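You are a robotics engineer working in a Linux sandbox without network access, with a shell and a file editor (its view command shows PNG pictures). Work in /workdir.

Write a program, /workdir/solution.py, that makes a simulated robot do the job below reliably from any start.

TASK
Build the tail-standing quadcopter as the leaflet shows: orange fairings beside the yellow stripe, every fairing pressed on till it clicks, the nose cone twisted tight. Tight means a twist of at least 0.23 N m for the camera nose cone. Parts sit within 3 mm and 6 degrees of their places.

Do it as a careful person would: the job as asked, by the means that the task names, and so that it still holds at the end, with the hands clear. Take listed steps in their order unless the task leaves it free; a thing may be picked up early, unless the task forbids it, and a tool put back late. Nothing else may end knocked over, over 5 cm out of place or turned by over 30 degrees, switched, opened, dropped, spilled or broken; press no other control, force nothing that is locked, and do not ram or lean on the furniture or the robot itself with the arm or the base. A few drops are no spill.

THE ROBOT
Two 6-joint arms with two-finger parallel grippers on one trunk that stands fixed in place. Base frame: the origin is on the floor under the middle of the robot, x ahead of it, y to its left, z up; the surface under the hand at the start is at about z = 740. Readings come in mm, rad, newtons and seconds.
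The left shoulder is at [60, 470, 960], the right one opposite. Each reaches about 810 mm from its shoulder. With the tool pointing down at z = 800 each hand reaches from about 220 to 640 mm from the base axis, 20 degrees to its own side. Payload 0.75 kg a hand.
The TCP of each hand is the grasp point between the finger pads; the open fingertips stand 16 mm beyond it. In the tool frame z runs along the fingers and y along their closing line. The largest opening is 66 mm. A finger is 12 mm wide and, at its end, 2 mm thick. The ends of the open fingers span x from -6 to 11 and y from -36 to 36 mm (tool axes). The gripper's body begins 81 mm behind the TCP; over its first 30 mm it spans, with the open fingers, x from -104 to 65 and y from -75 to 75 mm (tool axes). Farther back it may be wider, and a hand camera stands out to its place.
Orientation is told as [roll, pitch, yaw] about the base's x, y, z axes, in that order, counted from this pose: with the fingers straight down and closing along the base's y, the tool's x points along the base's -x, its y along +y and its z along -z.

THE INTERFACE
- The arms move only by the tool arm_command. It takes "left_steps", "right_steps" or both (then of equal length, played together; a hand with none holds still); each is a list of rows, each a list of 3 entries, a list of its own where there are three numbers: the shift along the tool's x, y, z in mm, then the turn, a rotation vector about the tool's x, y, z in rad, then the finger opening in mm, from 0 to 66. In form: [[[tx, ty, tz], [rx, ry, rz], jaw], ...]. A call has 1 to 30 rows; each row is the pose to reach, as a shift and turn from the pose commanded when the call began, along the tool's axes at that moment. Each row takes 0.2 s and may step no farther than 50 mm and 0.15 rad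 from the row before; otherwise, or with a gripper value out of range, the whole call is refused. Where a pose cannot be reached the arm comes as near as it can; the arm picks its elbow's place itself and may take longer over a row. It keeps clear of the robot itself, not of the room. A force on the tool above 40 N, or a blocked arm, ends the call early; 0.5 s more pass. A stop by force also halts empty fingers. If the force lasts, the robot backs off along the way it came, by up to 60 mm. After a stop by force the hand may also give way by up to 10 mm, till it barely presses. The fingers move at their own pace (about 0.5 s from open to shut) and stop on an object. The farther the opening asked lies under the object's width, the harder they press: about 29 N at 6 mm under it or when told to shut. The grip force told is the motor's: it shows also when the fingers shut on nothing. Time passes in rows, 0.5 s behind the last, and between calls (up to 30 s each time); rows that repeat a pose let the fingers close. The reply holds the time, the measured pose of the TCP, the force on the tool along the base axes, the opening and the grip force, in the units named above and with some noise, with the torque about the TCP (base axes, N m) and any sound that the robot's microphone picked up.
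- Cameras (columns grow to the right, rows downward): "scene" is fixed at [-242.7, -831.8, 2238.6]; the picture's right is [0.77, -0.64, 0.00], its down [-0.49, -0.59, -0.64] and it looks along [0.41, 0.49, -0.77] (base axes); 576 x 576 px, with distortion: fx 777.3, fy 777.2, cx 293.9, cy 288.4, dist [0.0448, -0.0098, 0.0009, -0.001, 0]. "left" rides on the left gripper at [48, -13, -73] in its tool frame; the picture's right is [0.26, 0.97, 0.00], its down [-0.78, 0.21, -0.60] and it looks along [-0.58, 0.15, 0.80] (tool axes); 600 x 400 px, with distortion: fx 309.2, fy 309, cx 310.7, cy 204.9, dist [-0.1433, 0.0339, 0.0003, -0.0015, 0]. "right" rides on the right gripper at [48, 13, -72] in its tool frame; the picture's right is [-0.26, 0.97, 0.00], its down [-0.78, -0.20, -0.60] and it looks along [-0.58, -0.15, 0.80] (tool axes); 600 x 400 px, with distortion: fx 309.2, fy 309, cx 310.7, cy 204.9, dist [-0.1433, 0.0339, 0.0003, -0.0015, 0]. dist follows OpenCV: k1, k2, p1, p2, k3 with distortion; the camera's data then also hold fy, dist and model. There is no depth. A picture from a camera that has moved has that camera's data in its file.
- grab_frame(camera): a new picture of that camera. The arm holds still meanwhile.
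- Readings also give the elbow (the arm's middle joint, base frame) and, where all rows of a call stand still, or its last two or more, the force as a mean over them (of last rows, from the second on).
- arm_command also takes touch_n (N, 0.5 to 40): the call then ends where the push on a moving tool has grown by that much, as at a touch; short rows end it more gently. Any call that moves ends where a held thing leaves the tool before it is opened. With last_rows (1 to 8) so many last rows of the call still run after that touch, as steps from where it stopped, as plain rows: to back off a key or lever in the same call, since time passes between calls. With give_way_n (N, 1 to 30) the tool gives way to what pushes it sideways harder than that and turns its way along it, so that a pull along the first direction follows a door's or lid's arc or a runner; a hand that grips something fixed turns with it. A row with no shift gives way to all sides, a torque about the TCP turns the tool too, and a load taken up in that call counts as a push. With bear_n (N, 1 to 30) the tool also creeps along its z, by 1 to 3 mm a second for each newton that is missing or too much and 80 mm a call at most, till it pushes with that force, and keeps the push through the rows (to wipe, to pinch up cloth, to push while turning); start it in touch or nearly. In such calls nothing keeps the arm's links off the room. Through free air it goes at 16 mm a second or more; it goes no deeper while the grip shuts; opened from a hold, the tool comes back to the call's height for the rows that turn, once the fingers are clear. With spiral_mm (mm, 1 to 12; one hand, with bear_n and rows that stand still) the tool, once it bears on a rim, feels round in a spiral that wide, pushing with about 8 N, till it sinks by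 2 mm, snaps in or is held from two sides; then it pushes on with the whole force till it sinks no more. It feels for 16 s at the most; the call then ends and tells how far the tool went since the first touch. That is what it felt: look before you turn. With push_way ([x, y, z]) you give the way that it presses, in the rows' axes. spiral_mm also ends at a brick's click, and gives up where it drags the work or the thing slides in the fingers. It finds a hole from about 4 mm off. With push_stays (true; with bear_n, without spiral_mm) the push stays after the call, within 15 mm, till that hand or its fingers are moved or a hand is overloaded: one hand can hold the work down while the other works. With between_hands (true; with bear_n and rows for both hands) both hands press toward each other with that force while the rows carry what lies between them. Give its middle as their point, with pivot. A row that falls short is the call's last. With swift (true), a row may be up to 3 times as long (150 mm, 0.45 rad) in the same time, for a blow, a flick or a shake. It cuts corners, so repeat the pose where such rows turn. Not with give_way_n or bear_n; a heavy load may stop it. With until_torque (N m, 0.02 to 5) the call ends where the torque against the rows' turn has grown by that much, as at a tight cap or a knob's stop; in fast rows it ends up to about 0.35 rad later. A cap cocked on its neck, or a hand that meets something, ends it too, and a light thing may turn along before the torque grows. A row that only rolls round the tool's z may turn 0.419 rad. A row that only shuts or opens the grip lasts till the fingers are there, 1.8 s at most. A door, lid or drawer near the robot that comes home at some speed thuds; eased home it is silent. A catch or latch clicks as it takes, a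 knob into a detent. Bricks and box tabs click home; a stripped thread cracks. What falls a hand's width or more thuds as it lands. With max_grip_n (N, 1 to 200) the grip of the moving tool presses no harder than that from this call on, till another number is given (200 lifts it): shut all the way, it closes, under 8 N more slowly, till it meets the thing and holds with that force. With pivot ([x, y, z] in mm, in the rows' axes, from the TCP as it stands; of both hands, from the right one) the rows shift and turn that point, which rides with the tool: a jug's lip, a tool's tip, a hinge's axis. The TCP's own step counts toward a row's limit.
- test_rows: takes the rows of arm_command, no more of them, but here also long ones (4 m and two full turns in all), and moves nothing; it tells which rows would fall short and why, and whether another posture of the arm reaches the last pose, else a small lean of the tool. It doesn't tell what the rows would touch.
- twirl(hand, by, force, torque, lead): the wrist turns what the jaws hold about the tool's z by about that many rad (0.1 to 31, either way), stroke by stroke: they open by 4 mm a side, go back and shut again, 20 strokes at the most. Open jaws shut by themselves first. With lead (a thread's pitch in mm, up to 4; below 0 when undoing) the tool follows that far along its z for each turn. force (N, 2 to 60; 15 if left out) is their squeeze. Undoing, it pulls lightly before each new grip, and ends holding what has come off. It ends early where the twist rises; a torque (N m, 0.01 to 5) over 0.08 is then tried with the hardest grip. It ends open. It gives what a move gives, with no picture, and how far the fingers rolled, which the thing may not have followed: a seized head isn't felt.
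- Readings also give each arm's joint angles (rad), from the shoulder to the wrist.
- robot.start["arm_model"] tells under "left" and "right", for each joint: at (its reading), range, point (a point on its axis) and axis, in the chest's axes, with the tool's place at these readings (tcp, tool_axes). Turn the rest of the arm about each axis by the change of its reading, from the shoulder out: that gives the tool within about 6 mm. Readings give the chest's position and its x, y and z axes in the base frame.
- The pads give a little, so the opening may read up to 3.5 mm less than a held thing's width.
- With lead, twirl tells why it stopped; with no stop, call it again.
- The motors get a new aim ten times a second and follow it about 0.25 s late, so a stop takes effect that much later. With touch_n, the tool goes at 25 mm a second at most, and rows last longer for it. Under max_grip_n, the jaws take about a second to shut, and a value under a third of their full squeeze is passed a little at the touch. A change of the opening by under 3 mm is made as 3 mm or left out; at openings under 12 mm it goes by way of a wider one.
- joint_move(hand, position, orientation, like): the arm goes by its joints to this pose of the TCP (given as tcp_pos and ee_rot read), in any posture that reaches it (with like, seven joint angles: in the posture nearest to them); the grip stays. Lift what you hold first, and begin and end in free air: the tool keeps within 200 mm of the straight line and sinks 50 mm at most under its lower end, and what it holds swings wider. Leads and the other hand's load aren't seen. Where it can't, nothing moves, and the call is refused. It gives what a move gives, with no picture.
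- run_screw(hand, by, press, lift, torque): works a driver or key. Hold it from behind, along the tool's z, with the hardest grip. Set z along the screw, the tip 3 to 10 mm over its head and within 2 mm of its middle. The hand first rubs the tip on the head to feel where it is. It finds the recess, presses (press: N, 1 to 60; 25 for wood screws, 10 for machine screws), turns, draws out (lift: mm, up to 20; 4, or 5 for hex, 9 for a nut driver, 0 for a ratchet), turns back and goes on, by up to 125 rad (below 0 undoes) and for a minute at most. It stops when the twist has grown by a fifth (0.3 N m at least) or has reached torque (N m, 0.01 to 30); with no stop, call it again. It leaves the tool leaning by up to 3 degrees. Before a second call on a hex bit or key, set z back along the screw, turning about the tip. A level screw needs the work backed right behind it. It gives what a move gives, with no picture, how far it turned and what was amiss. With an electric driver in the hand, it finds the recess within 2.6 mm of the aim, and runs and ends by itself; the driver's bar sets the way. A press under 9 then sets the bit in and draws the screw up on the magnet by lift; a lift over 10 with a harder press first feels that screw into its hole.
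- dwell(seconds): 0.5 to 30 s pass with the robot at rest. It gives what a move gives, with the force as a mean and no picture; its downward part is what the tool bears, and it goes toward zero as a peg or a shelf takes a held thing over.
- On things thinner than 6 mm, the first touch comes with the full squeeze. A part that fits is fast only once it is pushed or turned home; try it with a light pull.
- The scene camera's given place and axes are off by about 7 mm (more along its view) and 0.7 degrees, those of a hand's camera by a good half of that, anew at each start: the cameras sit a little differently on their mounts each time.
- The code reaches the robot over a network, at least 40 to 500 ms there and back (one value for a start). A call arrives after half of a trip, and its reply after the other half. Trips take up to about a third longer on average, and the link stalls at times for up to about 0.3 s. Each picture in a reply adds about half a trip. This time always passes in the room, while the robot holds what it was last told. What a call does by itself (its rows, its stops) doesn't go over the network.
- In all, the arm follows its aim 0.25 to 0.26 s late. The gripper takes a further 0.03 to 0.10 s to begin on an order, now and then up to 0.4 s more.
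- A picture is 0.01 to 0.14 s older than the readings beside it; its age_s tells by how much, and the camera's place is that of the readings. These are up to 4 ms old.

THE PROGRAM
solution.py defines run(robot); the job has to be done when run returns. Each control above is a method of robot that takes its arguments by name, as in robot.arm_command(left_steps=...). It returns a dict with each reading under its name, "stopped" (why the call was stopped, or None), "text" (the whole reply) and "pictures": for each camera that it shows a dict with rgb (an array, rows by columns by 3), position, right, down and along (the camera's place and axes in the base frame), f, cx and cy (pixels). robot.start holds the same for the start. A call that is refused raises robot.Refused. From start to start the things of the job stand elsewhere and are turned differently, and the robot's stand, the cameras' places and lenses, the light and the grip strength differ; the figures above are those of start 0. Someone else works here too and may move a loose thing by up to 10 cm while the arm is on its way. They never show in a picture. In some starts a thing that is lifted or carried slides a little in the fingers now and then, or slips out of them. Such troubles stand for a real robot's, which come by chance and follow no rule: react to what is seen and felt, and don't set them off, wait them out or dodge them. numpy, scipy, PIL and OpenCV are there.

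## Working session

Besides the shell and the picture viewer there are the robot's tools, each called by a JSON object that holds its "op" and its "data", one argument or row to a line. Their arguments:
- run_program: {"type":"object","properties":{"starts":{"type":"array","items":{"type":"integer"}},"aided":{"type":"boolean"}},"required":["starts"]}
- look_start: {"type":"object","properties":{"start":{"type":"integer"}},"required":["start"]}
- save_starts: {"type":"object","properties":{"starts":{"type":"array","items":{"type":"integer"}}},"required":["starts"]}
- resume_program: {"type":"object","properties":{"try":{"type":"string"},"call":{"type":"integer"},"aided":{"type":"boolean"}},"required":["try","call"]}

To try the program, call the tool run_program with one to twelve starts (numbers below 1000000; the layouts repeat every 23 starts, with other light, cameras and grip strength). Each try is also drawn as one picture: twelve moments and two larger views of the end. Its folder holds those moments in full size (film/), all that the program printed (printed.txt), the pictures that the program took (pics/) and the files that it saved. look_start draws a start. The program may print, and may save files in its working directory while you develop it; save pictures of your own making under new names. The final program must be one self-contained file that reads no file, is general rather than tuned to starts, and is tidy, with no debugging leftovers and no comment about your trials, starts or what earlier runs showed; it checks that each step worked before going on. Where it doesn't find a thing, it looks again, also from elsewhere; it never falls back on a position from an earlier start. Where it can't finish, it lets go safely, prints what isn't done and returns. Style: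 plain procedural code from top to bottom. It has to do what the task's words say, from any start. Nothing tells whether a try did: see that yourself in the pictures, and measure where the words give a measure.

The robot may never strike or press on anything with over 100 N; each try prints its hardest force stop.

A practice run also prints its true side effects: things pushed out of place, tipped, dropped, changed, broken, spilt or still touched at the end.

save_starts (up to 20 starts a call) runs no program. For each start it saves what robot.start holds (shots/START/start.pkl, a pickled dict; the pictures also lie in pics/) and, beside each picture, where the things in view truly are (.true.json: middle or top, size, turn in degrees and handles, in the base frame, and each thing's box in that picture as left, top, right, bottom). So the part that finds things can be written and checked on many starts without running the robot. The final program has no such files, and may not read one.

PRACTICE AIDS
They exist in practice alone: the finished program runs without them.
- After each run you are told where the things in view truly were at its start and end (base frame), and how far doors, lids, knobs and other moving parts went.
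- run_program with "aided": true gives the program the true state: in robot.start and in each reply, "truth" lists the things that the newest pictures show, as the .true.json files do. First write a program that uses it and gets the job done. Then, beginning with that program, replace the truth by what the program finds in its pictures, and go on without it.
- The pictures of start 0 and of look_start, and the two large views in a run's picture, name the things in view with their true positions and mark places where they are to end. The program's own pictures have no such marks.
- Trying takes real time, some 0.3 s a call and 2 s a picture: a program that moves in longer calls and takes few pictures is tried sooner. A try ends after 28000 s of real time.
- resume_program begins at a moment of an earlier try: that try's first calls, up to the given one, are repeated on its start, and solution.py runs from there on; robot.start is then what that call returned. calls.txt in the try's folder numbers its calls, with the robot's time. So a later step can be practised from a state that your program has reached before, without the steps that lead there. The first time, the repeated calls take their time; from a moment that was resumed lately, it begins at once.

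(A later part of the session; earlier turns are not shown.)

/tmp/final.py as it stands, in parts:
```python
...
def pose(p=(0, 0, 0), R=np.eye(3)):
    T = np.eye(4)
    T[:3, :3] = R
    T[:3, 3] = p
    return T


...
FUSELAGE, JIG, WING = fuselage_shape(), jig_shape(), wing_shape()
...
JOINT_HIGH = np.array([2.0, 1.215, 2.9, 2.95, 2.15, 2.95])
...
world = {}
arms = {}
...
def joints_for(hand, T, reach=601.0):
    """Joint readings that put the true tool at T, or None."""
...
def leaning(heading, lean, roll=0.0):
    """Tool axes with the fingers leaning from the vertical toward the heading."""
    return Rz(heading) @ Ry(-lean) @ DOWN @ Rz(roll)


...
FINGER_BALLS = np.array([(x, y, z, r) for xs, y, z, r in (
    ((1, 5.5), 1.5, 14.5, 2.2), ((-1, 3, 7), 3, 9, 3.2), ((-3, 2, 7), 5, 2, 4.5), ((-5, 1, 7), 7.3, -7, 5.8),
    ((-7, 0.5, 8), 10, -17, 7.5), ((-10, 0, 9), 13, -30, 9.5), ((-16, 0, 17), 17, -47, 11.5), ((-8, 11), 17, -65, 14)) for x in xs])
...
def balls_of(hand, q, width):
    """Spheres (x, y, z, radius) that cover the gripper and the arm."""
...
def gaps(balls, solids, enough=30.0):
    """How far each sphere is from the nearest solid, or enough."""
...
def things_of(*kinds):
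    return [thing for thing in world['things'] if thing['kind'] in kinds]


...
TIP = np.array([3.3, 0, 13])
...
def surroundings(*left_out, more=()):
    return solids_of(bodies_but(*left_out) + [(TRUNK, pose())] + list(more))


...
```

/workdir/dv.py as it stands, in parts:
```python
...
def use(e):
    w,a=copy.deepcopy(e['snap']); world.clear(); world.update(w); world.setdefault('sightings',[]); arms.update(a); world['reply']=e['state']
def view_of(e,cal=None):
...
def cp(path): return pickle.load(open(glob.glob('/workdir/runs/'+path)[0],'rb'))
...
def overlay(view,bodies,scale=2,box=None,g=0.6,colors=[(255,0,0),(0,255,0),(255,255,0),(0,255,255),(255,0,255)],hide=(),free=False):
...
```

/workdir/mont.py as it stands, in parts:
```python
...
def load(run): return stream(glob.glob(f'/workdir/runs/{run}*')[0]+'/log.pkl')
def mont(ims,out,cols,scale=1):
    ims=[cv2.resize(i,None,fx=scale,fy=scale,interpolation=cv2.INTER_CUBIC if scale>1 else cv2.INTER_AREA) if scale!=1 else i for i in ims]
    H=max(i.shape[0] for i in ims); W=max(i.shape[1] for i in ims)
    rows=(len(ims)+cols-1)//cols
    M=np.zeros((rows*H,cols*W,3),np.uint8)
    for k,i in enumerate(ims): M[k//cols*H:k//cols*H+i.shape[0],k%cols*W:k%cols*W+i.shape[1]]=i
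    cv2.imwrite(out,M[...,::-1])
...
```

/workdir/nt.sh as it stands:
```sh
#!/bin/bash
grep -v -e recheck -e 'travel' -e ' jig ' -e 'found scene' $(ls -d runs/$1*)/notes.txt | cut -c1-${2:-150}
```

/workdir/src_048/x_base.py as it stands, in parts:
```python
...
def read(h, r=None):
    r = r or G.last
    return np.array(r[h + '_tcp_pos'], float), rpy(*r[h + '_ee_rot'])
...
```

```bash
cd /workdir; cat dv.py t45.py t43.py p1.py src/dbg.py; ls runs | tail -30; ls runs/046_start222 runs/040_start153 runs/049_start245 | head -120
```

```text
# offline access to the program's modules
import os,sys,glob
os.chdir('/workdir')
for f in ['head','vision','parts','arm','calib']+[x for x in ['hand','find','plan','watch','task'] if os.path.exists(f'src/{x}.py')]+['dbg']: exec(compile(open(f'/workdir/src/{f}.py').read(),f+'.py','exec'))
from mont import load, mont, gam, stream
def use(e):
    w,a=copy.deepcopy(e['snap']); world.clear(); world.update(w); world.setdefault('sightings',[]); arms.update(a); world['reply']=e['state']
def view_of(e,cal=None):
    use(e)
    if cal:
        for h in HANDS: arms[h]['errors']=cal[1][1][h]['errors']
        world['jig']=cal[1][0]['jig']
    c=e['cam']; v=make_view(e['r']['pictures'][c]); v['camera']=c; v['number']=-1
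    if c in HANDS:
        v['q']=arms[c]['q'].copy(); v['T']=tool_pose(c)@camera_mount(c)
        if 'finger_free' in globals(): v['free']=finger_free(c,v)
    return v
def cp(path): return pickle.load(open(glob.glob('/workdir/runs/'+path)[0],'rb'))
def calls(run): return stream(glob.glob(f'/workdir/runs/{run}*')[0]+'/calls.pkl')
def overlay(view,bodies,scale=2,box=None,g=0.6,colors=[(255,0,0),(0,255,0),(255,255,0),(0,255,255),(255,0,255)],hide=(),free=False):
    im=gam(view['rgb'].astype(np.uint8),g)
    if free: im=np.where(view['free'][...,None],im,(im*np.array([1,0.8,0.5])).astype(np.uint8))
    im=cv2.resize(im,None,fx=scale,fy=scale,interpolation=cv2.INTER_CUBIC)
    for i,(s,T) in enumerate(bodies):
        _,_,uv,n=visible_edges(view,s,T,list(bodies)+list(hide))
        for u in uv:
            p=((u+0.5)*scale-0.5).round().astype(int); cv2.circle(im,(int(p[0]),int(p[1])),1 if scale>=3 else 0,colors[i%len(colors)],-1)
    if box is not None:
        c,w,h=box; c=pixels_of(view,np.array(c,float)) if len(c)==3 else c
        x0=int(np.clip(c[0]-w/2,0,view['rgb'].shape[1]-w)*scale); y0=int(np.clip(c[1]-h/2,0,view['rgb'].shape[0]-h)*scale); im=im[y0:y0+int(h*scale),x0:x0+int(w*scale)]
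    if view.get('camera')!='scene': im=im[::-1,::-1]
    return np.ascontiguousarray(im)
def rectify(v,T,ur,vr,s=4,g=0.5,grid=10):
    # plane = T's x (columns) and y (rows)
    U,V=np.meshgrid(np.arange(ur[0],ur[1],1/s),np.arange(vr[0],vr[1],1/s)); P=np.stack([U,V,0*U],-1)
    im=gam(np.clip(sample(v['rgb'],pixels_of(v,apply(T,P))),0,255).astype(np.uint8),g)
    for u in range(int(np.ceil(ur[0]/grid)*grid),int(ur[1]),grid):
        for w in range(int(np.ceil(vr[0]/grid)*grid),int(vr[1]),grid): cv2.circle(im,(int((u-ur[0])*s),int((w-vr[0])*s)),2 if u==0 or w==0 else 1,(255,0,0),-1)
        if u%(2*grid)==0: cv2.putText(im,str(u),(int((u-ur[0])*s)-10,12),0,0.4,(0,0,255),1)
    for w in range(int(np.ceil(vr[0]/grid/2)*grid*2),int(vr[1]),2*grid): cv2.putText(im,str(w),(2,int((w-vr[0])*s)+4),0,0.4,(0,0,255),1)
    return im
def plot(panels,cols,out='v/a.png',W=420,H=330):
    ims=[]
    for title,series in panels:
        im=np.full((H,W,3),255,np.uint8); X=np.concatenate([s[0] for s in series]); Y=np.concatenate([s[1] for s in series])
        x0,x1,y0,y1=X.min(),X.max(),Y.min(),Y.max(); f=lambda x,y:(int(30+(x-x0)/(x1-x0+1e-9)*(W-40)),int(H-20-(y-y0)/(y1-y0+1e-9)*(H-40)))
        cv2.line(im,f(x0,0),f(x1,0),(200,200,200)); cv2.line(im,f(0,y0),f(0,y1),(200,200,200))
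        for s,c in zip(series,[(220,0,0),(0,150,0),(0,0,230),(0,0,0),(230,140,0),(160,0,160)]*3):
            for x,y in zip(s[0],s[1]): cv2.circle(im,f(x,y),2,c,-1)
            if len(s)>2: cv2.polylines(im,[np.array([f(x,y) for x,y in zip(s[0],s[1])])],False,c)
        cv2.putText(im,f'{title} x[{x0:.1f},{x1:.1f}] y[{y0:.1f},{y1:.1f}]',(5,14),0,0.45,(0,0,0),1); ims.append(im)
    mont(ims,out,cols)
from dv import *
n,(w,a)=cp('046_start222/cp_92.pkl'); world.update(w); arms.update(a)
print('jig',world['jig'][:3,3]); 
for t in world['things']:
    if t['kind'] not in ('wing','motor'): print(t['kind'],t['T'][:3,3],np.degrees(bearing(t['T'][:3,0])).round())
th=min(things_of('orange'),key=lambda t:np.linalg.norm(t['T'][:2,3]-[640,-50]))
solids=surroundings(th); T=th['T']; nf=2*len(FINGER_BALLS)
rows=[]
for z,lean,head,roll in itertools.product((12,16,20,24),range(30,70,4),range(0,100,5),(-20,-10,0,10,20)):
    R=leaning(D(head),D(lean),D(roll)); tool=pose(T[:3,3]+[0,0,z]-R@TIP,R)
    q=joints_for('right',tool,603)
    if q is None: continue
    def room(q,op):
        b=balls_of('right',q,op); g=np.minimum(gaps(b,solids),b[:,2]-b[:,3]-world['jig'][2,3]); return g[:nf].min(),g[nf:].min()
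    r=np.array([room(q,40),room(q,33.6)]).min(0)
    back=[joints_for('right',backed(tool,d),603) for d in (15,30,55,95)]
    if any(b is None for b in back): continue
    rb=np.array([room(b,40) for b in back]).min(0)
    rows.append((min(r[0],rb[0],r[1]/2,rb[1]/2),z,lean,head,roll,*r,*rb,np.degrees(np.arcsin(R[2,1])),q[1],q[2]))
rows.sort(reverse=True)
for roll in (0,10,20):
    print('roll',roll)
    for r in [r for r in rows if abs(r[4])==roll][:8]: print('%.1f z%d lean%d head%d roll%d  f%.1f p%.1f  back f%.1f p%.1f tilt %.0f q %.2f %.2f'%r)
from dv import *
import re
for run in sorted(glob.glob('runs/04[36]_*')):
    ns=[(int(l.split()[0]),l.split()[2],int(l.split()[4][5])) for l in open(run+'/notes.txt') if ' MOVE ' in l and '(cap,' in l]
    out=[];seen=set()
    for n,kind,k in ns:
        if k in seen or not os.path.exists(f'{run}/cp_{n}.pkl'): continue
        seen.add(k)
        _,(w,a)=pickle.load(open(f'{run}/cp_{n}.pkl','rb')); world.clear(); world.update(w); arms.update(a); world['slack']=0
        t0=time.time()
        P=placings(kind,('cap',k),holds_for(kind,'standing'),surroundings(),0.3)
        if not P: out.append('NONE'); continue
        h=min(P,key=P.get); g=GRASPS[kind][h[1]]
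        tool=seat_pose(('cap',k))@pose(R=Rz(P[h][1]))@g['T']; q=joints_for(h[0],tool,604)
        out.append('%s%d z%d l%d c%.1f q%.2f/%.2f %.0fs'%(h[0][0],k,g['point'][2],round(np.degrees(np.arccos(-g['T'][2,2]))),P[h][0],q[1],q[2],time.time()-t0))
    print(run[5:],' | '.join(out[:3]))
from tr import *
NM={'wing':'wing','camera nose cone':'cone','blue battery':'battery','white fairing':'white','orange fairing':'orange','motor stand':'stand','wing motor':'motor'}
use(load('020_start24')[0]); world.update(ready=True,stripe=0.0,slack=0.0)
for h in HANDS: arms[h]['errors'][:]=0; arms[h]['errors'][6]=-float(os.environ.get('B',0))
LEAF={0:(682,56,-2),2:(764,35,3),4:(689,181,11),6:(680,215,-9),8:(660,130,11),9:(739,98,9),11:(691,130,17),13:(744,263,-6),15:(688,98,-1),16:(660,181,-4),18:(647,80,1),19:(690,48,14),22:(739,230,12),1:(714,100,16),3:(705,-46,3),5:(717,168,-4),7:(715,92,6),10:(687,197,2),12:(655,120,5),14:(703,69,15),17:(682,64,15),20:(766,169,3),21:(711,227,-13)}
def layout(n):
    world['things']=[]; M=[]
    for x in truth_of(n):
        if x['name']=='striped fuselage': world['jig']=world['fuselage']=true_pose(x)
        elif x['name']=='wing motor': M.append(true_pose(x)[:3,3])
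        elif x['name'] in NM: add_thing(NM[x['name']],true_pose(x))
    if not things_of('stand'):
        add_thing('stand',pose(np.mean(M,0)-[0,0,38],Rz(bearing(M[0]-M[-1]))) if len(M)>1 else pose((400,-240,740),Rz(1.5)))
    for k in range(4): add_thing('motor',seat_pose(('stand',k)),('stand',k))
    if n in LEAF: add_thing('leaflet',pose((*LEAF[n][:2],740),Rz(D(LEAF[n][2]))))
def show(m): return '%s%.0f:%.1f'%(m['hand'][0],np.degrees(np.arccos(-m['grasp']['T'][2,2])),m['cost'])+('S%.1f'%world['slack'] if world['slack'] else '')
def fake(m):
    t=m['thing']
    if m['seat'] is None:
        t['T']=pose(0.75*(t['T']@m['grasp']['T'])[:3,:3]@m['grasp']['sweep'])@t['T']; return
    t['T']=seat_pose(m['seat']); t['seat']=None if m['seat'][0]=='table' else m['seat']; t['done']=True if t['seat'] else False
if __name__=='__main__':
  for n in map(int,sys.argv[1:]):
    layout(n); out=[]; t0=time.time()
    for k in range(6):
        world['slack']=0; t=shut_in_part()
        if t is None: break
        m=daring(plan_clearing,t)
        if m is None: out.append('STUCK '+t['kind']); break
        out.append('[%s: %s %s %s]'%(t['kind'],m['thing']['kind'],show(m),fmt(m['seat'][1]) if m['seat'] else 'NUDGE'+fmt((m['thing']['T']@m['grasp']['T'])[:3,:3]@m['grasp']['sweep']))); fake(m)
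    for kind,seat in steps():
        s=''
        for k in range(4):
            if thing_at(*seat): break
            m=plan_step(kind,seat)
            if not m:
                s+='FAIL' if missing(kind)==0 else 'none'; T=[t for t in things_of(kind) if not t['done']]
                t=T[0] if T else add_thing(kind,pose()); t.update(seat=seat,T=seat_pose(seat),done=True); break
            s+=show(m)+' '; fake(m)
        c=[float(x.split(':')[1].split('S')[0]) for x in s.split() if ':' in x]
        if 'FAIL' in s or 'S' in s or 'none' in s or len(c)>2 or len(c)>1 and kind not in('wing','white') or c and max(c)>(4.6 if len(c)>1 else 2.8) or os.environ.get('V'): out.append(kind[0]+str(seat[1])+' '+s.strip())
    print(n,'%.0fs'%(time.time()-t0),'|'.join(out),flush=True)

import pickle, time, copy, os, sys
np.set_printoptions(suppress=True, precision=2, linewidth=200)
LOG = dict(calls=[], pics=[]); T0 = time.time()
def slim(r): return {k: v for k, v in r.items() if k not in ('pictures', 'arm_model')}
class Spy:
    def __init__(s, robot, n0=0):
        s.r = robot; s.start = robot.start; s.Refused = robot.Refused; s.n = n0; s.truth = robot.start.get('truth')
    def __getattr__(s, name):
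        f = getattr(s.r, name)
        def call(**kw):
            s.n += 1
            flush()
            t0 = time.time(); r = f(**kw); LOG['t_' + name] = LOG.get('t_' + name, 0) + time.time() - t0
            if r.get('truth'): s.truth = r['truth']
            e = dict(n=s.n, name=name, kw={k: v for k, v in kw.items() if 'steps' not in k}, r=slim(r), tag=LOG.get('tag', ''),
                     aim={h: arms[h]['aim'].copy() for h in arms if 'aim' in arms[h]})
            with open('calls.pkl', 'ab') as out: pickle.dump(e, out)
            if name == 'grab_frame':
                c = kw['camera']
                LOG['pics'].append(dict(n=s.n, tag=LOG.get('tag', ''), cam=c, r=r, state=slim(world['reply']), snap=snapshot(True)))
            else:
                ex = [l for l in r['text'].split('\n') if not l.startswith(('left_', 'right_', 'chest', 'clock', 'stop')) and 'joints allow' not in l]
                if ex or r['stopped']: note('!!', (r['stopped'] or '')[:110], ' | '.join(ex)[:220])
            return r
        return call
def flush():
    if LOG['pics']:
        with open('log.pkl', 'ab') as out: pickle.dump(dict(LOG['pics'].pop(), after=snapshot(True)), out)
    if LOG.get('notes'):
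        with open('notes.txt', 'a') as out: out.write(''.join('%d %s\n' % (n, ' '.join(fmt(x) for x in a)) for n, a in LOG.pop('notes')))
def snapshot(light=False):
    memo = {id(t['view']): 0 for t in world.get('things', []) + [a['held'] for a in arms.values() if a['held']] if 'view' in t}
    return copy.deepcopy(({k: v for k, v in world.items() if k not in ('robot', 'reply') and not (light and k in ('sightings', 'scene'))}, arms), memo)
def checkpoint(name):
    pickle.dump((world['robot'].n, snapshot()), open(f'cp_{name}.pkl', 'wb')); print('CP', name, world['robot'].n)
def restore(robot, path, call=None):
    import glob
    n, (w, a) = pickle.load(open(glob.glob('/workdir/runs/' + path)[0], 'rb'))
    world.clear(); world.update(w); arms.update(a); world['robot'] = Spy(robot, call or n)
    if 'left_tcp_pos' in robot.start: take_readings(robot.start)
    else: take_readings(world['robot'].dwell(seconds=0.5))
def dump():
    print('real', int(time.time() - T0), {k[2:]: int(v) for k, v in LOG.items() if k.startswith('t_')})
    import resource; print('MB', resource.getrusage(0).ru_maxrss // 1024, 'cpu', int(time.process_time())); flush()
def tag(t): LOG['tag'] = t
def truth(name):
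    t = world['robot'].truth
    t = t['things'] if isinstance(t, dict) and 'things' in t else t
    return [x for x in t if x['name'] == name]
D = np.radians
def guarded(f):
    def run(robot):
        try: f(robot)
        except Exception:
            import traceback; print(traceback.format_exc()[-1200:])
        dump()
    return run
def note(*a):
    LOG.setdefault('notes', []).append((getattr(world.get('robot'), 'n', 0), copy.deepcopy(a)))
def fmt(x):
    if isinstance(x, (float, np.floating)): return '%.2f' % x
    if isinstance(x, (np.ndarray, list)): return '[' + ' '.join(('%.1f' if abs(v) > 0.25 else '%.2f') % v for v in x) + ']'
    if isinstance(x, tuple) and len(x) == 16: return '%.0f,%.0f,%.0f,z%.1f' % (x[3], x[7], np.degrees(np.arctan2(x[4], x[0])), x[10])
    if isinstance(x, tuple): return '(' + ','.join(fmt(v) for v in x) + ')'
    return str(x)
def stage():
    take_readings(world['robot'].dwell(seconds=0.5))
    pickle.dump((world['robot'].n, snapshot()), open(f"cp_{world['robot'].n}.pkl", 'wb')); note('CP', len(open_steps()), 'open', world['reply']['clock'])
_measure_seated = measure_seated
def measure_seated(view, kind, seat, T, others):
    best = _measure_seated(view, kind, seat, T, others)
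    note('seated', kind, seat, gap(best['T'], seat_pose(seat))[[0, 1, 2, 5]], best['share'], best['colour'], best['shown'], 'COCKED' * int(is_cocked(best['T'])))
    return best
046_start222
046_start223
046_start224
046_start225
046_start226
046_start228
046_start230
047_start153
047_start223
047_start231
048_start232
048_start233
048_start234
048_start235
048_start236
048_start237
048_start238
048_start239
048_start240
048_start247
049_start241
049_start242
049_start243
049_start244
049_start245
049_start246
049_start248
049_start249
049_start250
049_start251
runs/040_start153:
calls.pkl
calls.txt
cp_143.pkl
cp_191.pkl
cp_211.pkl
cp_244.pkl
cp_263.pkl
cp_298.pkl
cp_303.pkl
cp_307.pkl
cp_311.pkl
cp_315.pkl
cp_340.pkl
cp_380.pkl
cp_405.pkl
cp_436.pkl
cp_456.pkl
cp_492.pkl
cp_51.pkl
cp_525.pkl
cp_555.pkl
cp_585.pkl
cp_633.pkl
cp_637.pkl
cp_679.pkl
cp_701.pkl
cp_706.pkl
cp_713.pkl
cp_720.pkl
cp_724.pkl
cp_731.pkl
cp_736.pkl
cp_770.pkl
film
film.png
log.pkl
notes.txt
pics
printed.txt
solution.py

runs/046_start222:
calls.pkl
calls.txt
cp_129.pkl
cp_150.pkl
cp_183.pkl
cp_212.pkl
cp_234.pkl
cp_267.pkl
cp_287.pkl
cp_317.pkl
cp_355.pkl
cp_387.pkl
cp_414.pkl
cp_445.pkl
cp_465.pkl
cp_497.pkl
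cp_52.pkl
cp_531.pkl
cp_553.pkl
cp_584.pkl
cp_614.pkl
cp_643.pkl
cp_670.pkl
cp_674.pkl
cp_705.pkl
film
film.png
log.pkl
notes.txt
pics
printed.txt
solution.py

runs/049_start245:
calls.txt
film
film.png
pics
printed.txt
solution.py
```

```bash
cd /workdir; ./nt.sh 046_start222 170 | head -60; ls shots | head -40
```

```text
24 gone leaflet [667.2 100.8 741.0] 0.32
24 found right leaflet [696.9 120.2 740.4] [0.00 0.00 1.0] 1.30 0.69
24 found right white [656.3 -113.2 740.8] [0.00 -0.00 1.0] 1.45 0.70
26 seated motor (stand,0) [0.5 1.0 -1.8 0.00] 0.55 1.00 0.23 
26 seated motor (stand,1) [0.4 0.4 -1.0 0.00] 0.62 1.00 0.30 
26 seated motor (stand,2) [0.4 0.4 -0.5 0.00] 0.66 1.00 0.34 
26 seated motor (stand,3) [-0.9 0.05 1.1 0.00] 0.58 1.00 0.34 
51 stripe [182.1 -160.0 -40.0 -160.0]
52 CP 14 open 129.70
52 MOVE battery right (table,295,60,30,z1.0) 0.23 24.00 [646.5 -171.1 740.3]
61 hover 2 [-0.6 -0.6 -0.9]
62 gripped battery right 26.70 28.10
64 held battery [-0.01 0.5 -0.01 -0.00 0.00 -0.02] 0.86 139.74
66 held battery [0.10 -0.4 -0.12 -0.03 -0.00 0.01] 0.88 143.02
73 MOVE white right (table,570,-480,0,z1.0) 0.40 33.00 [658.3 -119.6 741.1]
80 hover 2 [0.4 0.4 0.15]
81 gripped white right 33.60 29.30
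83 held white [-0.12 -0.03 0.4 0.01 -0.00 0.00] 0.75 47.49
85 held white [-0.05 -0.03 -0.19 0.00 0.00 0.00] 0.94 59.13
92 MOVE orange right (table,295,-60,0,z1.0) 10.45 42.00 [643.7 -48.9 738.8]
98 hover 1 [-0.9 -0.01 -0.9]
99 gripped orange right 36.00 28.70
101 held orange [24.4 -4.8 5.0 -0.13 -1.4 -0.6] 0.54 29.20
103 held orange [-17.8 -0.07 3.9 0.06 0.6 0.3] 0.42 27.06
110 gone orange [295.0 -60.0 740.6] 1.32
110 found right orange [317.1 -73.3 774.3] [0.6 -0.3 -0.7] 1.70 0.98
110 MOVE orange right (table,390,-455,-60,z-0.1) 4.29 105.00 [317.1 -73.3 774.3]
116 hover 1 [-0.5 -0.9 -1.0]
117 gripped orange right 33.60 29.40
119 held orange [-0.3 0.04 0.3 0.00 -0.00 0.00] 0.95 125.58
121 held orange [-0.13 -0.01 0.08 -0.00 -0.00 0.00] 0.99 132.00
129 CP 14 open 280.60
129 MOVE orange right (table,570,-300,0,z1.0) 1.44 56.00 [396.2 -452.5 761.3]
136 hover 2 [-0.00 -0.4 -0.5]
137 gripped orange right 33.60 29.00
139 held orange [0.6 0.19 -0.5 0.00 -0.01 0.00] 0.97 64.00
142 held orange [0.06 -0.24 0.15 -0.00 0.01 -0.00] 0.92 61.00
150 CP 14 open 320.90
150 MOVE wing right (slot,0) 1.86 45.00 [399.1 127.1 741.1]
156 hover 1 [-1.0 -0.3 -0.3]
157 gripped wing right 11.70 28.90
159 held wing [-1.4 -0.8 -0.5 -0.02 0.00 -0.01] 0.73 152.29
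161 held wing [0.4 0.02 -0.08 0.01 0.01 0.00] 0.67 133.98
161 fuselage [0.4 0.21 0.08] 0.65 34.96
168 hover 5 [0.06 0.4 -0.6]
172 held wing [-1.2 0.5 0.01 0.01 -0.01 0.01] 0.59 105.81
172 fuselage [-0.07 -0.23 0.20] 0.54 72.29
172 probe (slot,0) 0 [-0.8 -0.08 55.5] [2.1 3.5 4.1]
174 release (slot,0) [0.4 -0.5 41.8]
182 seated wing (slot,0) [0.4 0.04 -0.3 0.06] 0.70 0.89 0.92 
182 fitted (slot,0) True True [0.4 0.04 -0.3 -0.00 0.00 0.06]
183 CP 13 open 383.90
183 MOVE wing left (slot,3) 0.85 38.00 [438.4 213.1 740.6]
190 hover 2 [-0.7 0.12 -0.9]
191 gripped wing left 11.40 29.10
193 held wing [-0.3 0.02 0.05 0.00 0.01 0.02] 0.75 102.92
195 held wing [-0.24 -0.05 -0.12 -0.00 0.00 0.00] 0.79 106.36
195 fuselage [0.15 0.3 0.17] 0.63 55.03
199 hover 2 [-0.14 -0.3 -3.4]
202 held wing [-0.4 -0.00 0.00 0.00 -0.00 0.00] 0.76 70.23
0
1
10
11
12
13
14
15
16
17
18
19
2
20
21
22
23
24
26
3
4
5
6
7
8
9
```

{"op": "look_start", "data": {
  "start": 245
}}

```text
clock: 0.0
left_tcp_pos: [334.2, 114.4, 1015.9]
left_ee_rot: [0.02, 0.014, -0.004]
left_wrist_force: [0.2, 0.3, 0.3]
left_moment: [0.0, 0.02, -0.02]
left_gripper_width: 66.1
left_grasp_force: 0.1
left_joint angles: [0.915, 0.332, 0.0, 1.267, 0.0, 1.567, 0.909]
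left_elbow: [154.0, 348.1, 1224.2]
right_tcp_pos: [309.0, -172.5, 1107.7]
right_ee_rot: [-0.015, 0.014, 0.003]
right_wrist_force: [-0.2, 1.0, 0.8]
right_moment: [0.01, 0.0, -0.01]
right_gripper_width: 66.1
right_grasp_force: 0.2
right_joint angles: [0.874, 0.129, 0.0, 1.248, 0.0, 1.785, 0.869]
right_elbow: [122.9, -395.1, 1249.7]
chest position: [-0.0, -0.1, 959.7]
chest axes: [[1.0, 0.0, 0.0], [0.0, 1.0, 0.0], [0.0, 0.0, 1.0]]
pictures: runs/050_start245/pics/000_scene.png, runs/050_start245/pics/000_right.png, runs/050_start245/pics/000_left.png
```

View /workdir/runs/050_start245/pics/000_scene.png

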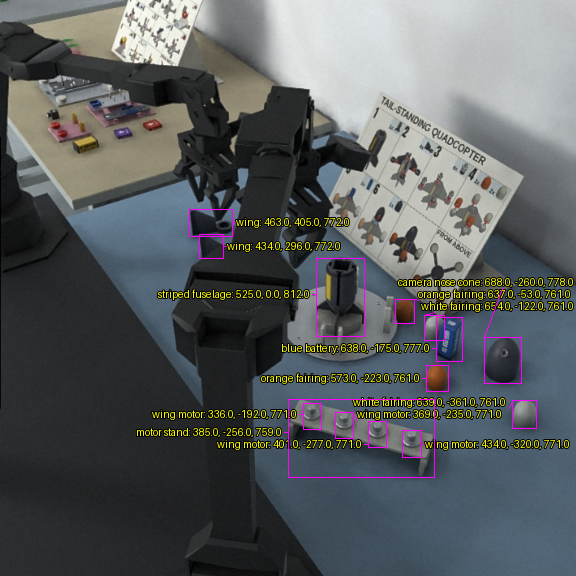

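```bash
cd /workdir; python3 - <<'E'
from dv import *
L=load('046_start222')
for i,e in enumerate(L[:45]): print(i,e['n'],e['cam'],end=' | ')
E
```

```text
0 5 scene | 1 8 right | 2 10 right | 3 12 right | 4 14 right | 5 16 right | 6 18 right | 7 20 right | 8 22 right | 9 24 right | 10 26 right | 11 28 right | 12 31 left | 13 33 left | 14 35 left | 15 37 left | 16 39 left | 17 41 left | 18 43 left | 19 45 left | 20 47 left | 21 49 left | 22 51 left | 23 56 right | 24 58 right | 25 64 right | 26 66 right | 27 73 right | 28 75 right | 29 77 right | 30 83 right | 31 85 right | 32 92 right | 33 94 right | 34 96 right | 35 101 right | 36 103 right | 37 110 right | 38 112 right | 39 114 right | 40 119 right | 41 121 right | 42 128 right | 43 131 right | 44 133 right | 
```

```bash
cd /workdir; python3 - <<'E'
import re
s=open('t45.py').read()
s=s.replace("n,(w,a)=cp('046_start222/cp_92.pkl'); world.update(w); arms.update(a)","use(load('046_start222')[35]); arms['right']['held']=None\nfor t in things_of('orange'):\n    if t['seat']: t.update(seat=None,T=pose((643.7,-48.9,740)))")
open('t45.py','w').write(s)
E
time python3 t45.py
```

```text
jig [529.6    2.35 740.63]
stand [ 392.5  -255.32  740.94] -52.0
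battery [293.93  59.46 737.85] 30.0
orange [ 578.41 -220.61  740.41] -0.0
orange [643.7 -48.9 740. ] 0.0
cone [ 694.35 -257.48  740.2 ] 4.0
white [ 645.07 -359.19  740.55] -0.0
leaflet [701.18 114.2  740.66] -1.0
white [ 571.27 -480.44  740.91] 0.0
roll 0
-4.0 z20 lean66 head25 roll0  f-2.7 p-7.9  back f-1.9 p-2.7 tilt 0 q 1.13 1.12
-4.0 z24 lean66 head25 roll0  f-2.7 p-7.9  back f-1.9 p-2.7 tilt 0 q 1.12 1.13
-4.4 z20 lean62 head25 roll0  f-3.4 p-8.8  back f-1.5 p-5.1 tilt 0 q 1.11 1.09
-4.4 z12 lean62 head25 roll0  f-3.4 p-8.8  back f-1.5 p-5.1 tilt 0 q 1.13 1.08
-4.4 z16 lean62 head25 roll0  f-3.4 p-8.8  back f-1.5 p-5.1 tilt 0 q 1.12 1.09
-4.4 z24 lean62 head25 roll0  f-3.4 p-8.8  back f-1.5 p-5.1 tilt 0 q 1.10 1.10
-4.4 z16 lean46 head30 roll0  f-4.4 p-2.9  back f-3.6 p-2.8 tilt 0 q 1.14 0.87
-4.4 z24 lean46 head30 roll0  f-4.4 p-2.9  back f-3.6 p-2.8 tilt 0 q 1.12 0.87
roll 10
-3.6 z24 lean66 head25 roll-10  f-2.3 p-7.1  back f-3.1 p-0.9 tilt -9 q 1.12 1.13
-3.9 z20 lean62 head25 roll-10  f-2.0 p-7.8  back f-2.5 p-2.9 tilt -9 q 1.12 1.09
-3.9 z16 lean62 head25 roll-10  f-2.0 p-7.8  back f-2.5 p-2.9 tilt -9 q 1.13 1.09
-3.9 z24 lean62 head25 roll-10  f-2.0 p-7.8  back f-2.5 p-2.9 tilt -9 q 1.11 1.10
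-4.0 z20 lean66 head25 roll-10  f-2.3 p-8.0  back f-3.1 p-0.9 tilt -9 q 1.13 1.12
-4.0 z24 lean42 head30 roll10  f-4.0 p-3.1  back f-3.9 p-3.4 tilt 7 q 1.16 0.76
-4.3 z12 lean62 head25 roll-10  f-2.7 p-8.5  back f-2.5 p-2.9 tilt -9 q 1.14 1.08
-4.3 z20 lean58 head25 roll-10  f-1.6 p-8.6  back f-2.1 p-5.1 tilt -8 q 1.11 1.05
roll 20
-1.8 z24 lean42 head30 roll20  f-0.4 p-2.2  back f-1.8 p-1.1 tilt 13 q 1.16 0.77
-1.9 z24 lean38 head35 roll20  f-1.7 p2.1  back f-1.9 p4.5 tilt 12 q 1.21 0.63
-3.2 z20 lean42 head30 roll20  f-3.2 p-2.2  back f-2.8 p-1.1 tilt 13 q 1.17 0.76
-3.7 z24 lean42 head25 roll20  f0.8 p-2.8  back f-0.3 p-7.3 tilt 13 q 1.17 0.74
-3.7 z20 lean42 head25 roll20  f-2.8 p-2.8  back f-1.6 p-7.3 tilt 13 q 1.18 0.74
-3.7 z16 lean42 head25 roll20  f-2.8 p-2.8  back f-2.1 p-7.3 tilt 13 q 1.19 0.73
-3.7 z12 lean42 head25 roll20  f-2.8 p-2.8  back f-2.8 p-7.3 tilt 13 q 1.20 0.73
-3.7 z20 lean50 head25 roll-20  f-3.5 p-7.3  back f-3.6 p-5.4 tilt -15 q 1.12 0.93
real	0m2.610s
user	0m2.876s
sys	0m0.108s
```

```bash
cd /workdir; python3 pm.py 046_start222 2 1.0 33 34 35 36 2>&1 | tail -2; cat pm.py; ls runs/046_start222/pics | head -12
```

```text
      ~~~~~~~~~~~~~~~~~~~~~~~~~~~~~~~~~~~~~~~~~~~^^^
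IndexError: list index out of range
import sys,cv2,glob,numpy as np
from mont import mont,gam
run=glob.glob('runs/'+sys.argv[1]+'*')[0]; ims=[]
for n in sys.argv[4:]:
    f=glob.glob(f'{run}/pics/{int(n):03d}_*.png')[0]; i=gam(cv2.imread(f)[...,::-1],0.7)
    if 'scene' not in f: i=i[::-1,::-1]
    i=i.copy(); cv2.putText(i,f.split('/')[-1],(5,15),0,0.5,(255,255,0),1); ims.append(i)
mont(ims,'v/a.png',int(sys.argv[2]),float(sys.argv[3]))
000_left.json
000_left.png
000_right.json
000_right.png
000_scene.json
000_scene.png
006_scene.json
006_scene.png
010_right.json
010_right.png
013_right.json
013_right.png
```

```bash
cd /workdir; cat > t46.py <<'E'
from dv import *
use(load('046_start222')[35]); arms['right']['held']=None
for t in things_of('orange'):
    if t['seat']: t.update(seat=None,T=pose((643.7,-48.9,740))); th=t
print(arms['right']['errors'])
solids=surroundings(th); T=th['T']; nf=2*len(FINGER_BALLS)
for head in range(40,100,5):
  rows=[]
  for z,lean,roll in itertools.product((12,16,20,24),range(30,72,2),(-20,-10,0,10,20)):
    R=leaning(D(head),D(lean),D(roll)); tool=pose(T[:3,3]+[0,0,z]-R@TIP,R)
    JOINT_HIGH[1]=1.4
    q=joints_for('right',tool,603)
    if q is None: continue
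    def room(q,op):
        b=balls_of('right',q,op); g=np.minimum(gaps(b,solids),b[:,2]-b[:,3]-world['jig'][2,3]); return g[:nf].min(),g[nf:].min(),g[:nf].argmin(),g[nf:].argmin()
    r=room(q,38)
    rows.append((min(r[0],r[1]/2),z,lean,head,roll,*r,np.degrees(np.arcsin(R[2,1])),q[1],q[2]))
  rows.sort(reverse=True)
  for lim in (1.22,1.4):
    for r in [r for r in rows if r[-2]<lim and r[4]==0][:1]+[r for r in rows if r[-2]<lim][:1]: print(lim,'%.1f z%d lean%d head%d roll%d  f%.1f p%.1f  ball f%d p%d tilt %.0f q %.3f %.2f'%r)
E
python3 t46.py
```

```text
[-0.01 -0.01 -0.01  0.04 -0.01  0.04  0.37 -1.38 -0.32  0.    0.01 -0.    0.98 -3.04 -0.14  0.   -0.    0.  ]
1.22 -7.5 z24 lean42 head40 roll0  f-7.5 p8.9  ball f16 p16 tilt 0 q 1.157 0.77
1.22 -3.0 z24 lean38 head40 roll20  f-3.0 p3.3  ball f16 p16 tilt 12 q 1.214 0.62
1.4 -7.5 z24 lean42 head40 roll0  f-7.5 p8.9  ball f16 p16 tilt 0 q 1.157 0.77
1.4 -2.7 z20 lean36 head40 roll20  f-2.7 p2.0  ball f19 p15 tilt 12 q 1.267 0.51
1.22 -8.9 z20 lean40 head45 roll0  f-8.9 p8.7  ball f15 p16 tilt 0 q 1.201 0.68
1.22 -7.2 z24 lean40 head45 roll20  f-7.2 p3.5  ball f16 p16 tilt 13 q 1.193 0.68
1.4 -8.9 z20 lean40 head45 roll0  f-8.9 p8.7  ball f15 p16 tilt 0 q 1.201 0.68
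1.4 -5.4 z24 lean36 head45 roll20  f-5.4 p3.2  ball f19 p15 tilt 12 q 1.276 0.48
1.22 -9.9 z24 lean46 head50 roll0  f-9.9 p8.3  ball f19 p11 tilt 0 q 1.147 0.82
1.22 -9.1 z24 lean42 head50 roll10  f-9.1 p9.6  ball f16 p16 tilt 7 q 1.186 0.71
1.4 -9.1 z20 lean36 head50 roll0  f-9.1 p5.7  ball f15 p16 tilt 0 q 1.319 0.40
1.4 -7.3 z24 lean36 head50 roll20  f-7.3 p3.9  ball f16 p15 tilt 12 q 1.313 0.40
1.22 -10.1 z20 lean60 head55 roll0  f-10.1 p10.2  ball f19 p4 tilt 0 q 1.143 1.00
1.22 -8.6 z24 lean44 head55 roll-20  f-8.6 p6.6  ball f19 p11 tilt -14 q 1.188 0.72
1.4 -10.1 z20 lean60 head55 roll0  f-10.1 p10.2  ball f19 p4 tilt 0 q 1.143 1.00
1.4 -8.6 z24 lean44 head55 roll-20  f-8.6 p6.6  ball f19 p11 tilt -14 q 1.188 0.72
1.22 -9.8 z24 lean56 head60 roll0  f-9.8 p6.4  ball f18 p4 tilt 0 q 1.164 0.89
1.22 -8.3 z24 lean46 head60 roll-10  f-8.3 p8.0  ball f12 p11 tilt -7 q 1.207 0.70
1.4 -9.8 z24 lean56 head60 roll0  f-9.8 p6.4  ball f18 p4 tilt 0 q 1.164 0.89
1.4 -8.3 z16 lean46 head60 roll-10  f-8.3 p5.3  ball f12 p5 tilt -7 q 1.225 0.69
1.22 -6.9 z20 lean60 head65 roll0  f-6.9 p10.7  ball f18 p17 tilt 0 q 1.215 0.85
1.22 -6.1 z24 lean66 head65 roll10  f-6.1 p2.0  ball f19 p17 tilt 9 q 1.219 0.90
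1.4 -6.9 z20 lean60 head65 roll0  f-6.9 p10.7  ball f18 p17 tilt 0 q 1.215 0.85
1.4 -5.7 z20 lean70 head65 roll10  f-5.7 p-9.5  ball f19 p17 tilt 9 q 1.247 0.91
1.4 -2.1 z24 lean70 head70 roll0  f-2.1 p-3.9  ball f11 p17 tilt 0 q 1.288 0.80
1.4 -1.2 z24 lean68 head70 roll10  f-1.2 p-1.8  ball f13 p17 tilt 9 q 1.281 0.79
1.4 0.2 z24 lean66 head75 roll0  f0.2 p3.5  ball f8 p17 tilt 0 q 1.349 0.62
1.4 0.9 z24 lean66 head75 roll20  f1.0 p1.8  ball f10 p17 tilt 18 q 1.356 0.61
```

```bash
cd /workdir; python3 pm.py 046_start222 2 1.0 $(ls runs/046_start222/pics | grep png | cut -c1-3 | sed -n '36,39p'); ls runs/046_start222/pics | grep png | sed -n '36,39p'
```

```text
116_right.png
119_right.png
121_right.png
126_right.png
```

```bash
cd /workdir; ls runs/046_start222/pics | grep png | tr '\n' ' ' | cut -c1-900; python3 - <<'E'
from dv import *
L=load('046_start222')
ims=[]
for k in (33,34,35,36):
    v=view_of(L[k]); ims.append(overlay(v,[(JIG,world['jig'])],1))
mont(ims,'v/a.png',2,1.3)
E
```

```text
000_left.png 000_right.png 000_scene.png 006_scene.png 010_right.png 013_right.png 016_right.png 018_right.png 021_right.png 024_right.png 027_right.png 030_right.png 032_right.png 035_right.png 037_right.png 041_left.png 044_left.png 047_left.png 050_left.png 052_left.png 055_left.png 058_left.png 060_left.png 063_left.png 065_left.png 068_left.png 074_right.png 077_right.png 084_right.png 086_right.png 094_right.png 097_right.png 099_right.png 106_right.png 108_right.png 116_right.png 119_right.png 121_right.png 126_right.png 129_right.png 136_right.png 139_right.png 141_right.png 146_right.png 149_right.png 156_right.png 160_right.png 162_right.png 168_right.png 172_right.png 179_right.png 183_right.png 185_right.png 190_right.png 192_right.png 204_right.png 211_right.png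 215_left.png 219_left.png 221_left.png 227_left.png 229_left.png 237_left.png 242_left.png 247_right.png 252_left.
```

View /workdir/v/a.png

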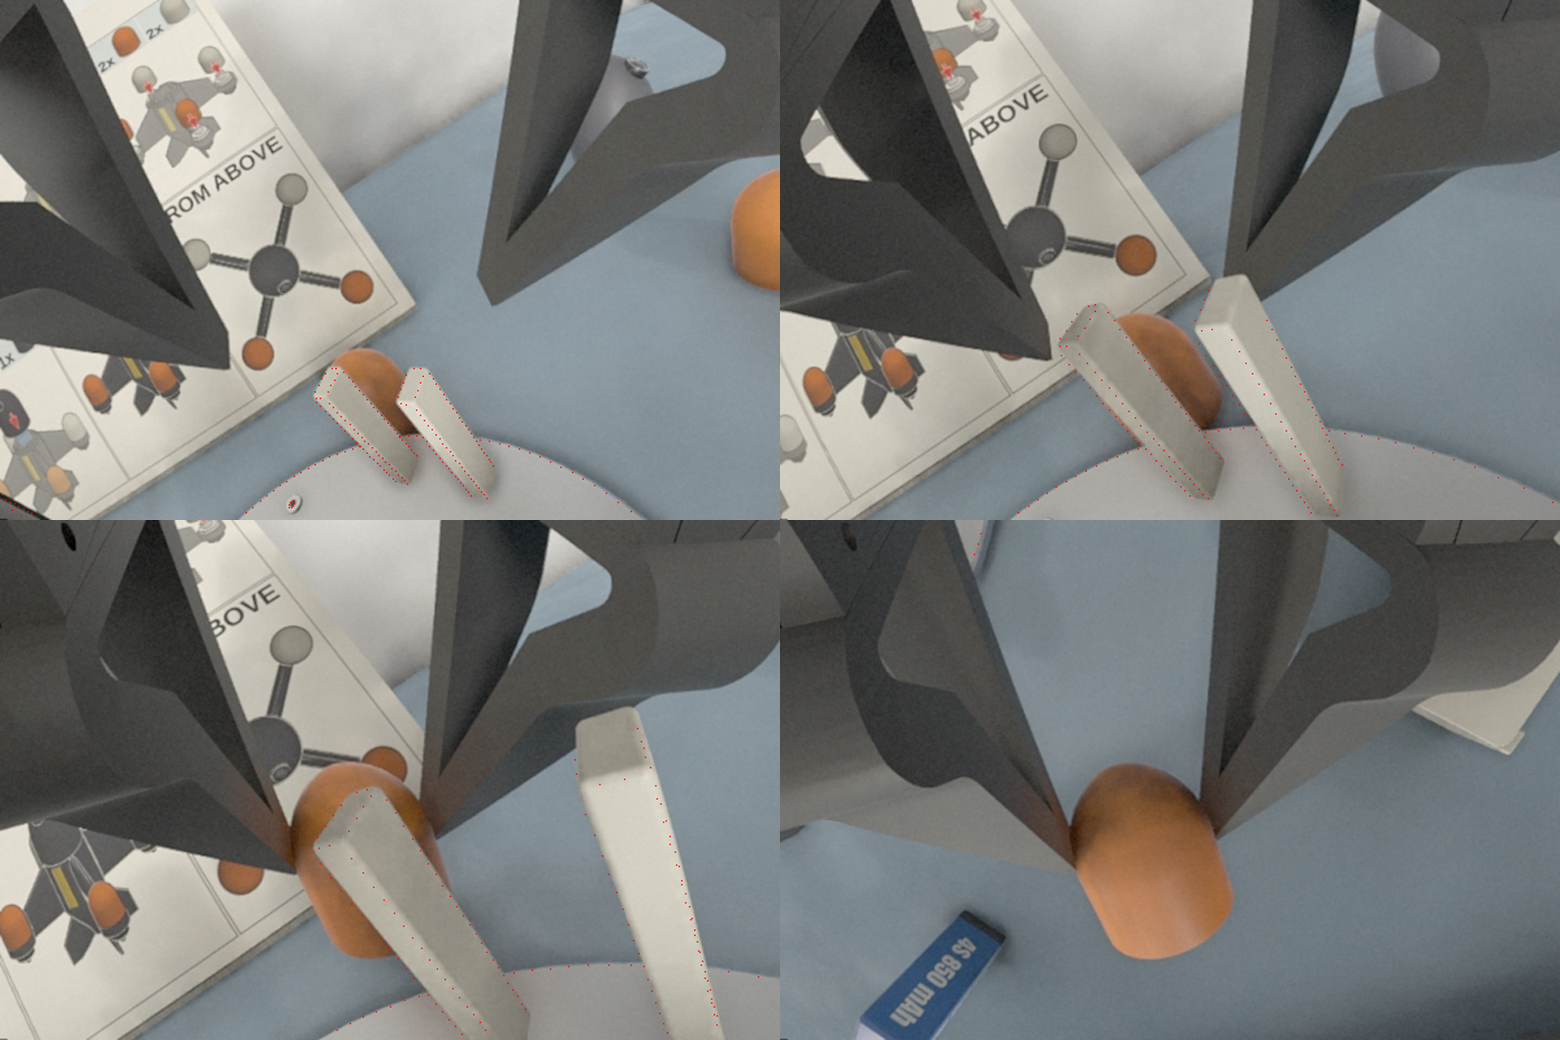

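```bash
cd /workdir; for r in 034_start84 036_start107 040_start153 047_start153 $(ls runs | awk -F_start '($2%23)==15 && $1>=41 {print $0}'); do echo == $r; [ -f runs/$r/notes.txt ] && ./nt.sh $r 150 | grep -A9 -m1 "MOVE orange" ; done; ls runs/049_start245/pics | grep png | tr '\n' ' ' | cut -c400-1100
```

```text
== 034_start84
89 MOVE orange right (table,570,-300,0,z1.0) 12.22 62.00 [642.0 -50.9 741.1]
91 replan orange [0.11 0.9 -0.5 -0.00 0.00 -0.00] inf
92 MOVE orange right (table,570,-300,0,z1.0) 12.41 56.00 [642.1 -50.0 740.6]
98 hover 1 [0.3 0.6 -0.3]
99 gripped orange right 0.00 24.10
103 gone orange [642.3 -50.2 740.7] 0.82
103 found right orange [679.6 0.5 741.3] [0.00 -0.00 1.0] 1.40 0.88
103 MOVE wing right (slot,0) 1.96 45.00 [398.4 126.9 740.6]
112 hover 4 [0.16 -1.4 -0.9]
113 gripped wing right 11.50 31.20
== 036_start107
95 MOVE orange right (table,350,-60,0,z1.0) 11.87 39.00 [641.5 -50.6 740.9]
101 hover 1 [-0.9 1.0 -0.8]
102 gripped orange right 33.40 30.80
104 held orange [9.5 1.1 -4.5 -0.07 -0.7 -0.3] 0.74 30.16
107 held orange [0.4 0.9 -0.5 0.01 -0.03 -0.01] 0.67 39.08
107 not placeable
109 held orange [-0.21 0.5 -0.18 0.02 0.00 0.00] 0.73 43.06
116 gone orange [350.0 -61.3 740.9] 1.38
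116 found right orange [377.7 -84.3 775.3] [0.6 0.07 -0.8] 1.53 0.96
116 MOVE orange right (table,445,-455,-60,z-0.1) 4.44 120.00 [377.7 -84.3 775.3]
== 040_start153
90 MOVE orange right (table,350,-60,0,z1.0) 12.10 39.00 [641.6 -51.3 740.4]
98 hover 3 [-0.08 0.01 -0.08]
99 !! stopped in row 1 (right hand): the force on the tool passed its limit at 40 N (the readings are from after the 
99 gripped orange right 33.50 27.70
102 held orange [-0.8 0.9 -0.6 0.01 0.03 0.01] 0.23 13.99
104 held orange [1.0 3.4 -0.9 0.06 -0.00 0.00] 0.59 43.00
111 MOVE wing right (slot,0) 1.83 45.00 [398.5 126.7 740.2]
118 hover 2 [-0.3 -0.15 -0.3]
119 gripped wing right 11.60 28.20
121 held wing [0.18 0.4 0.08 0.02 0.00 -0.00] 0.68 154.41
== 047_start153
== 046_start222
92 MOVE orange right (table,295,-60,0,z1.0) 10.45 42.00 [643.7 -48.9 738.8]
98 hover 1 [-0.9 -0.01 -0.9]
99 gripped orange right 36.00 28.70
101 held orange [24.4 -4.8 5.0 -0.13 -1.4 -0.6] 0.54 29.20
103 held orange [-17.8 -0.07 3.9 0.06 0.6 0.3] 0.42 27.06
110 gone orange [295.0 -60.0 740.6] 1.32
110 found right orange [317.1 -73.3 774.3] [0.6 -0.3 -0.7] 1.70 0.98
110 MOVE orange right (table,390,-455,-60,z-0.1) 4.29 105.00 [317.1 -73.3 774.3]
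116 hover 1 [-0.5 -0.9 -1.0]
117 gripped orange right 33.60 29.40
== 047_start153
== 049_start245
== 050_start245
ight.png 093_right.png 095_right.png 098_right.png 107_right.png 110_right.png 117_right.png 120_right.png 122_right.png 132_right.png 134_right.png 137_right.png 142_right.png 144_right.png 152_right.png 155_right.png 157_right.png 163_right.png 166_right.png 173_right.png 175_right.png 178_right.png 184_right.png 186_right.png 196_right.png 203_right.png 207_left.png 210_left.png 212_left.png 218_left.png 220_left.png 227_left.png 232_left.png 237_right.png 241_left.png 243_left.png 251_left.png 253_left.png 260_left.png 263_left.png 265_left.png 271_left.png 273_left.png 280_left.png 289_left.png 291_left.png 293_left.png 301_left.png 304_left.png 311_left.png 316_right.png 318_right.png 3
```

```bash
cd /workdir; python3 pm.py 049_start245 3 0.8 117 120 122 132 134 137 142 144 152; python3 - <<'E'
from dv import *
L=load('036_start107')
ims=[]
for e in L:
    if 99<=e['n']<=109:
        v=view_of(e); ims.append(overlay(v,[],1))
L=load('040_start153')
for e in L:
    if 101<=e['n']<=104:
        v=view_of(e); ims.append(overlay(v,[],1))
mont(ims,'v/b.png',3,0.8)
E
```

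```text
(no output)
```

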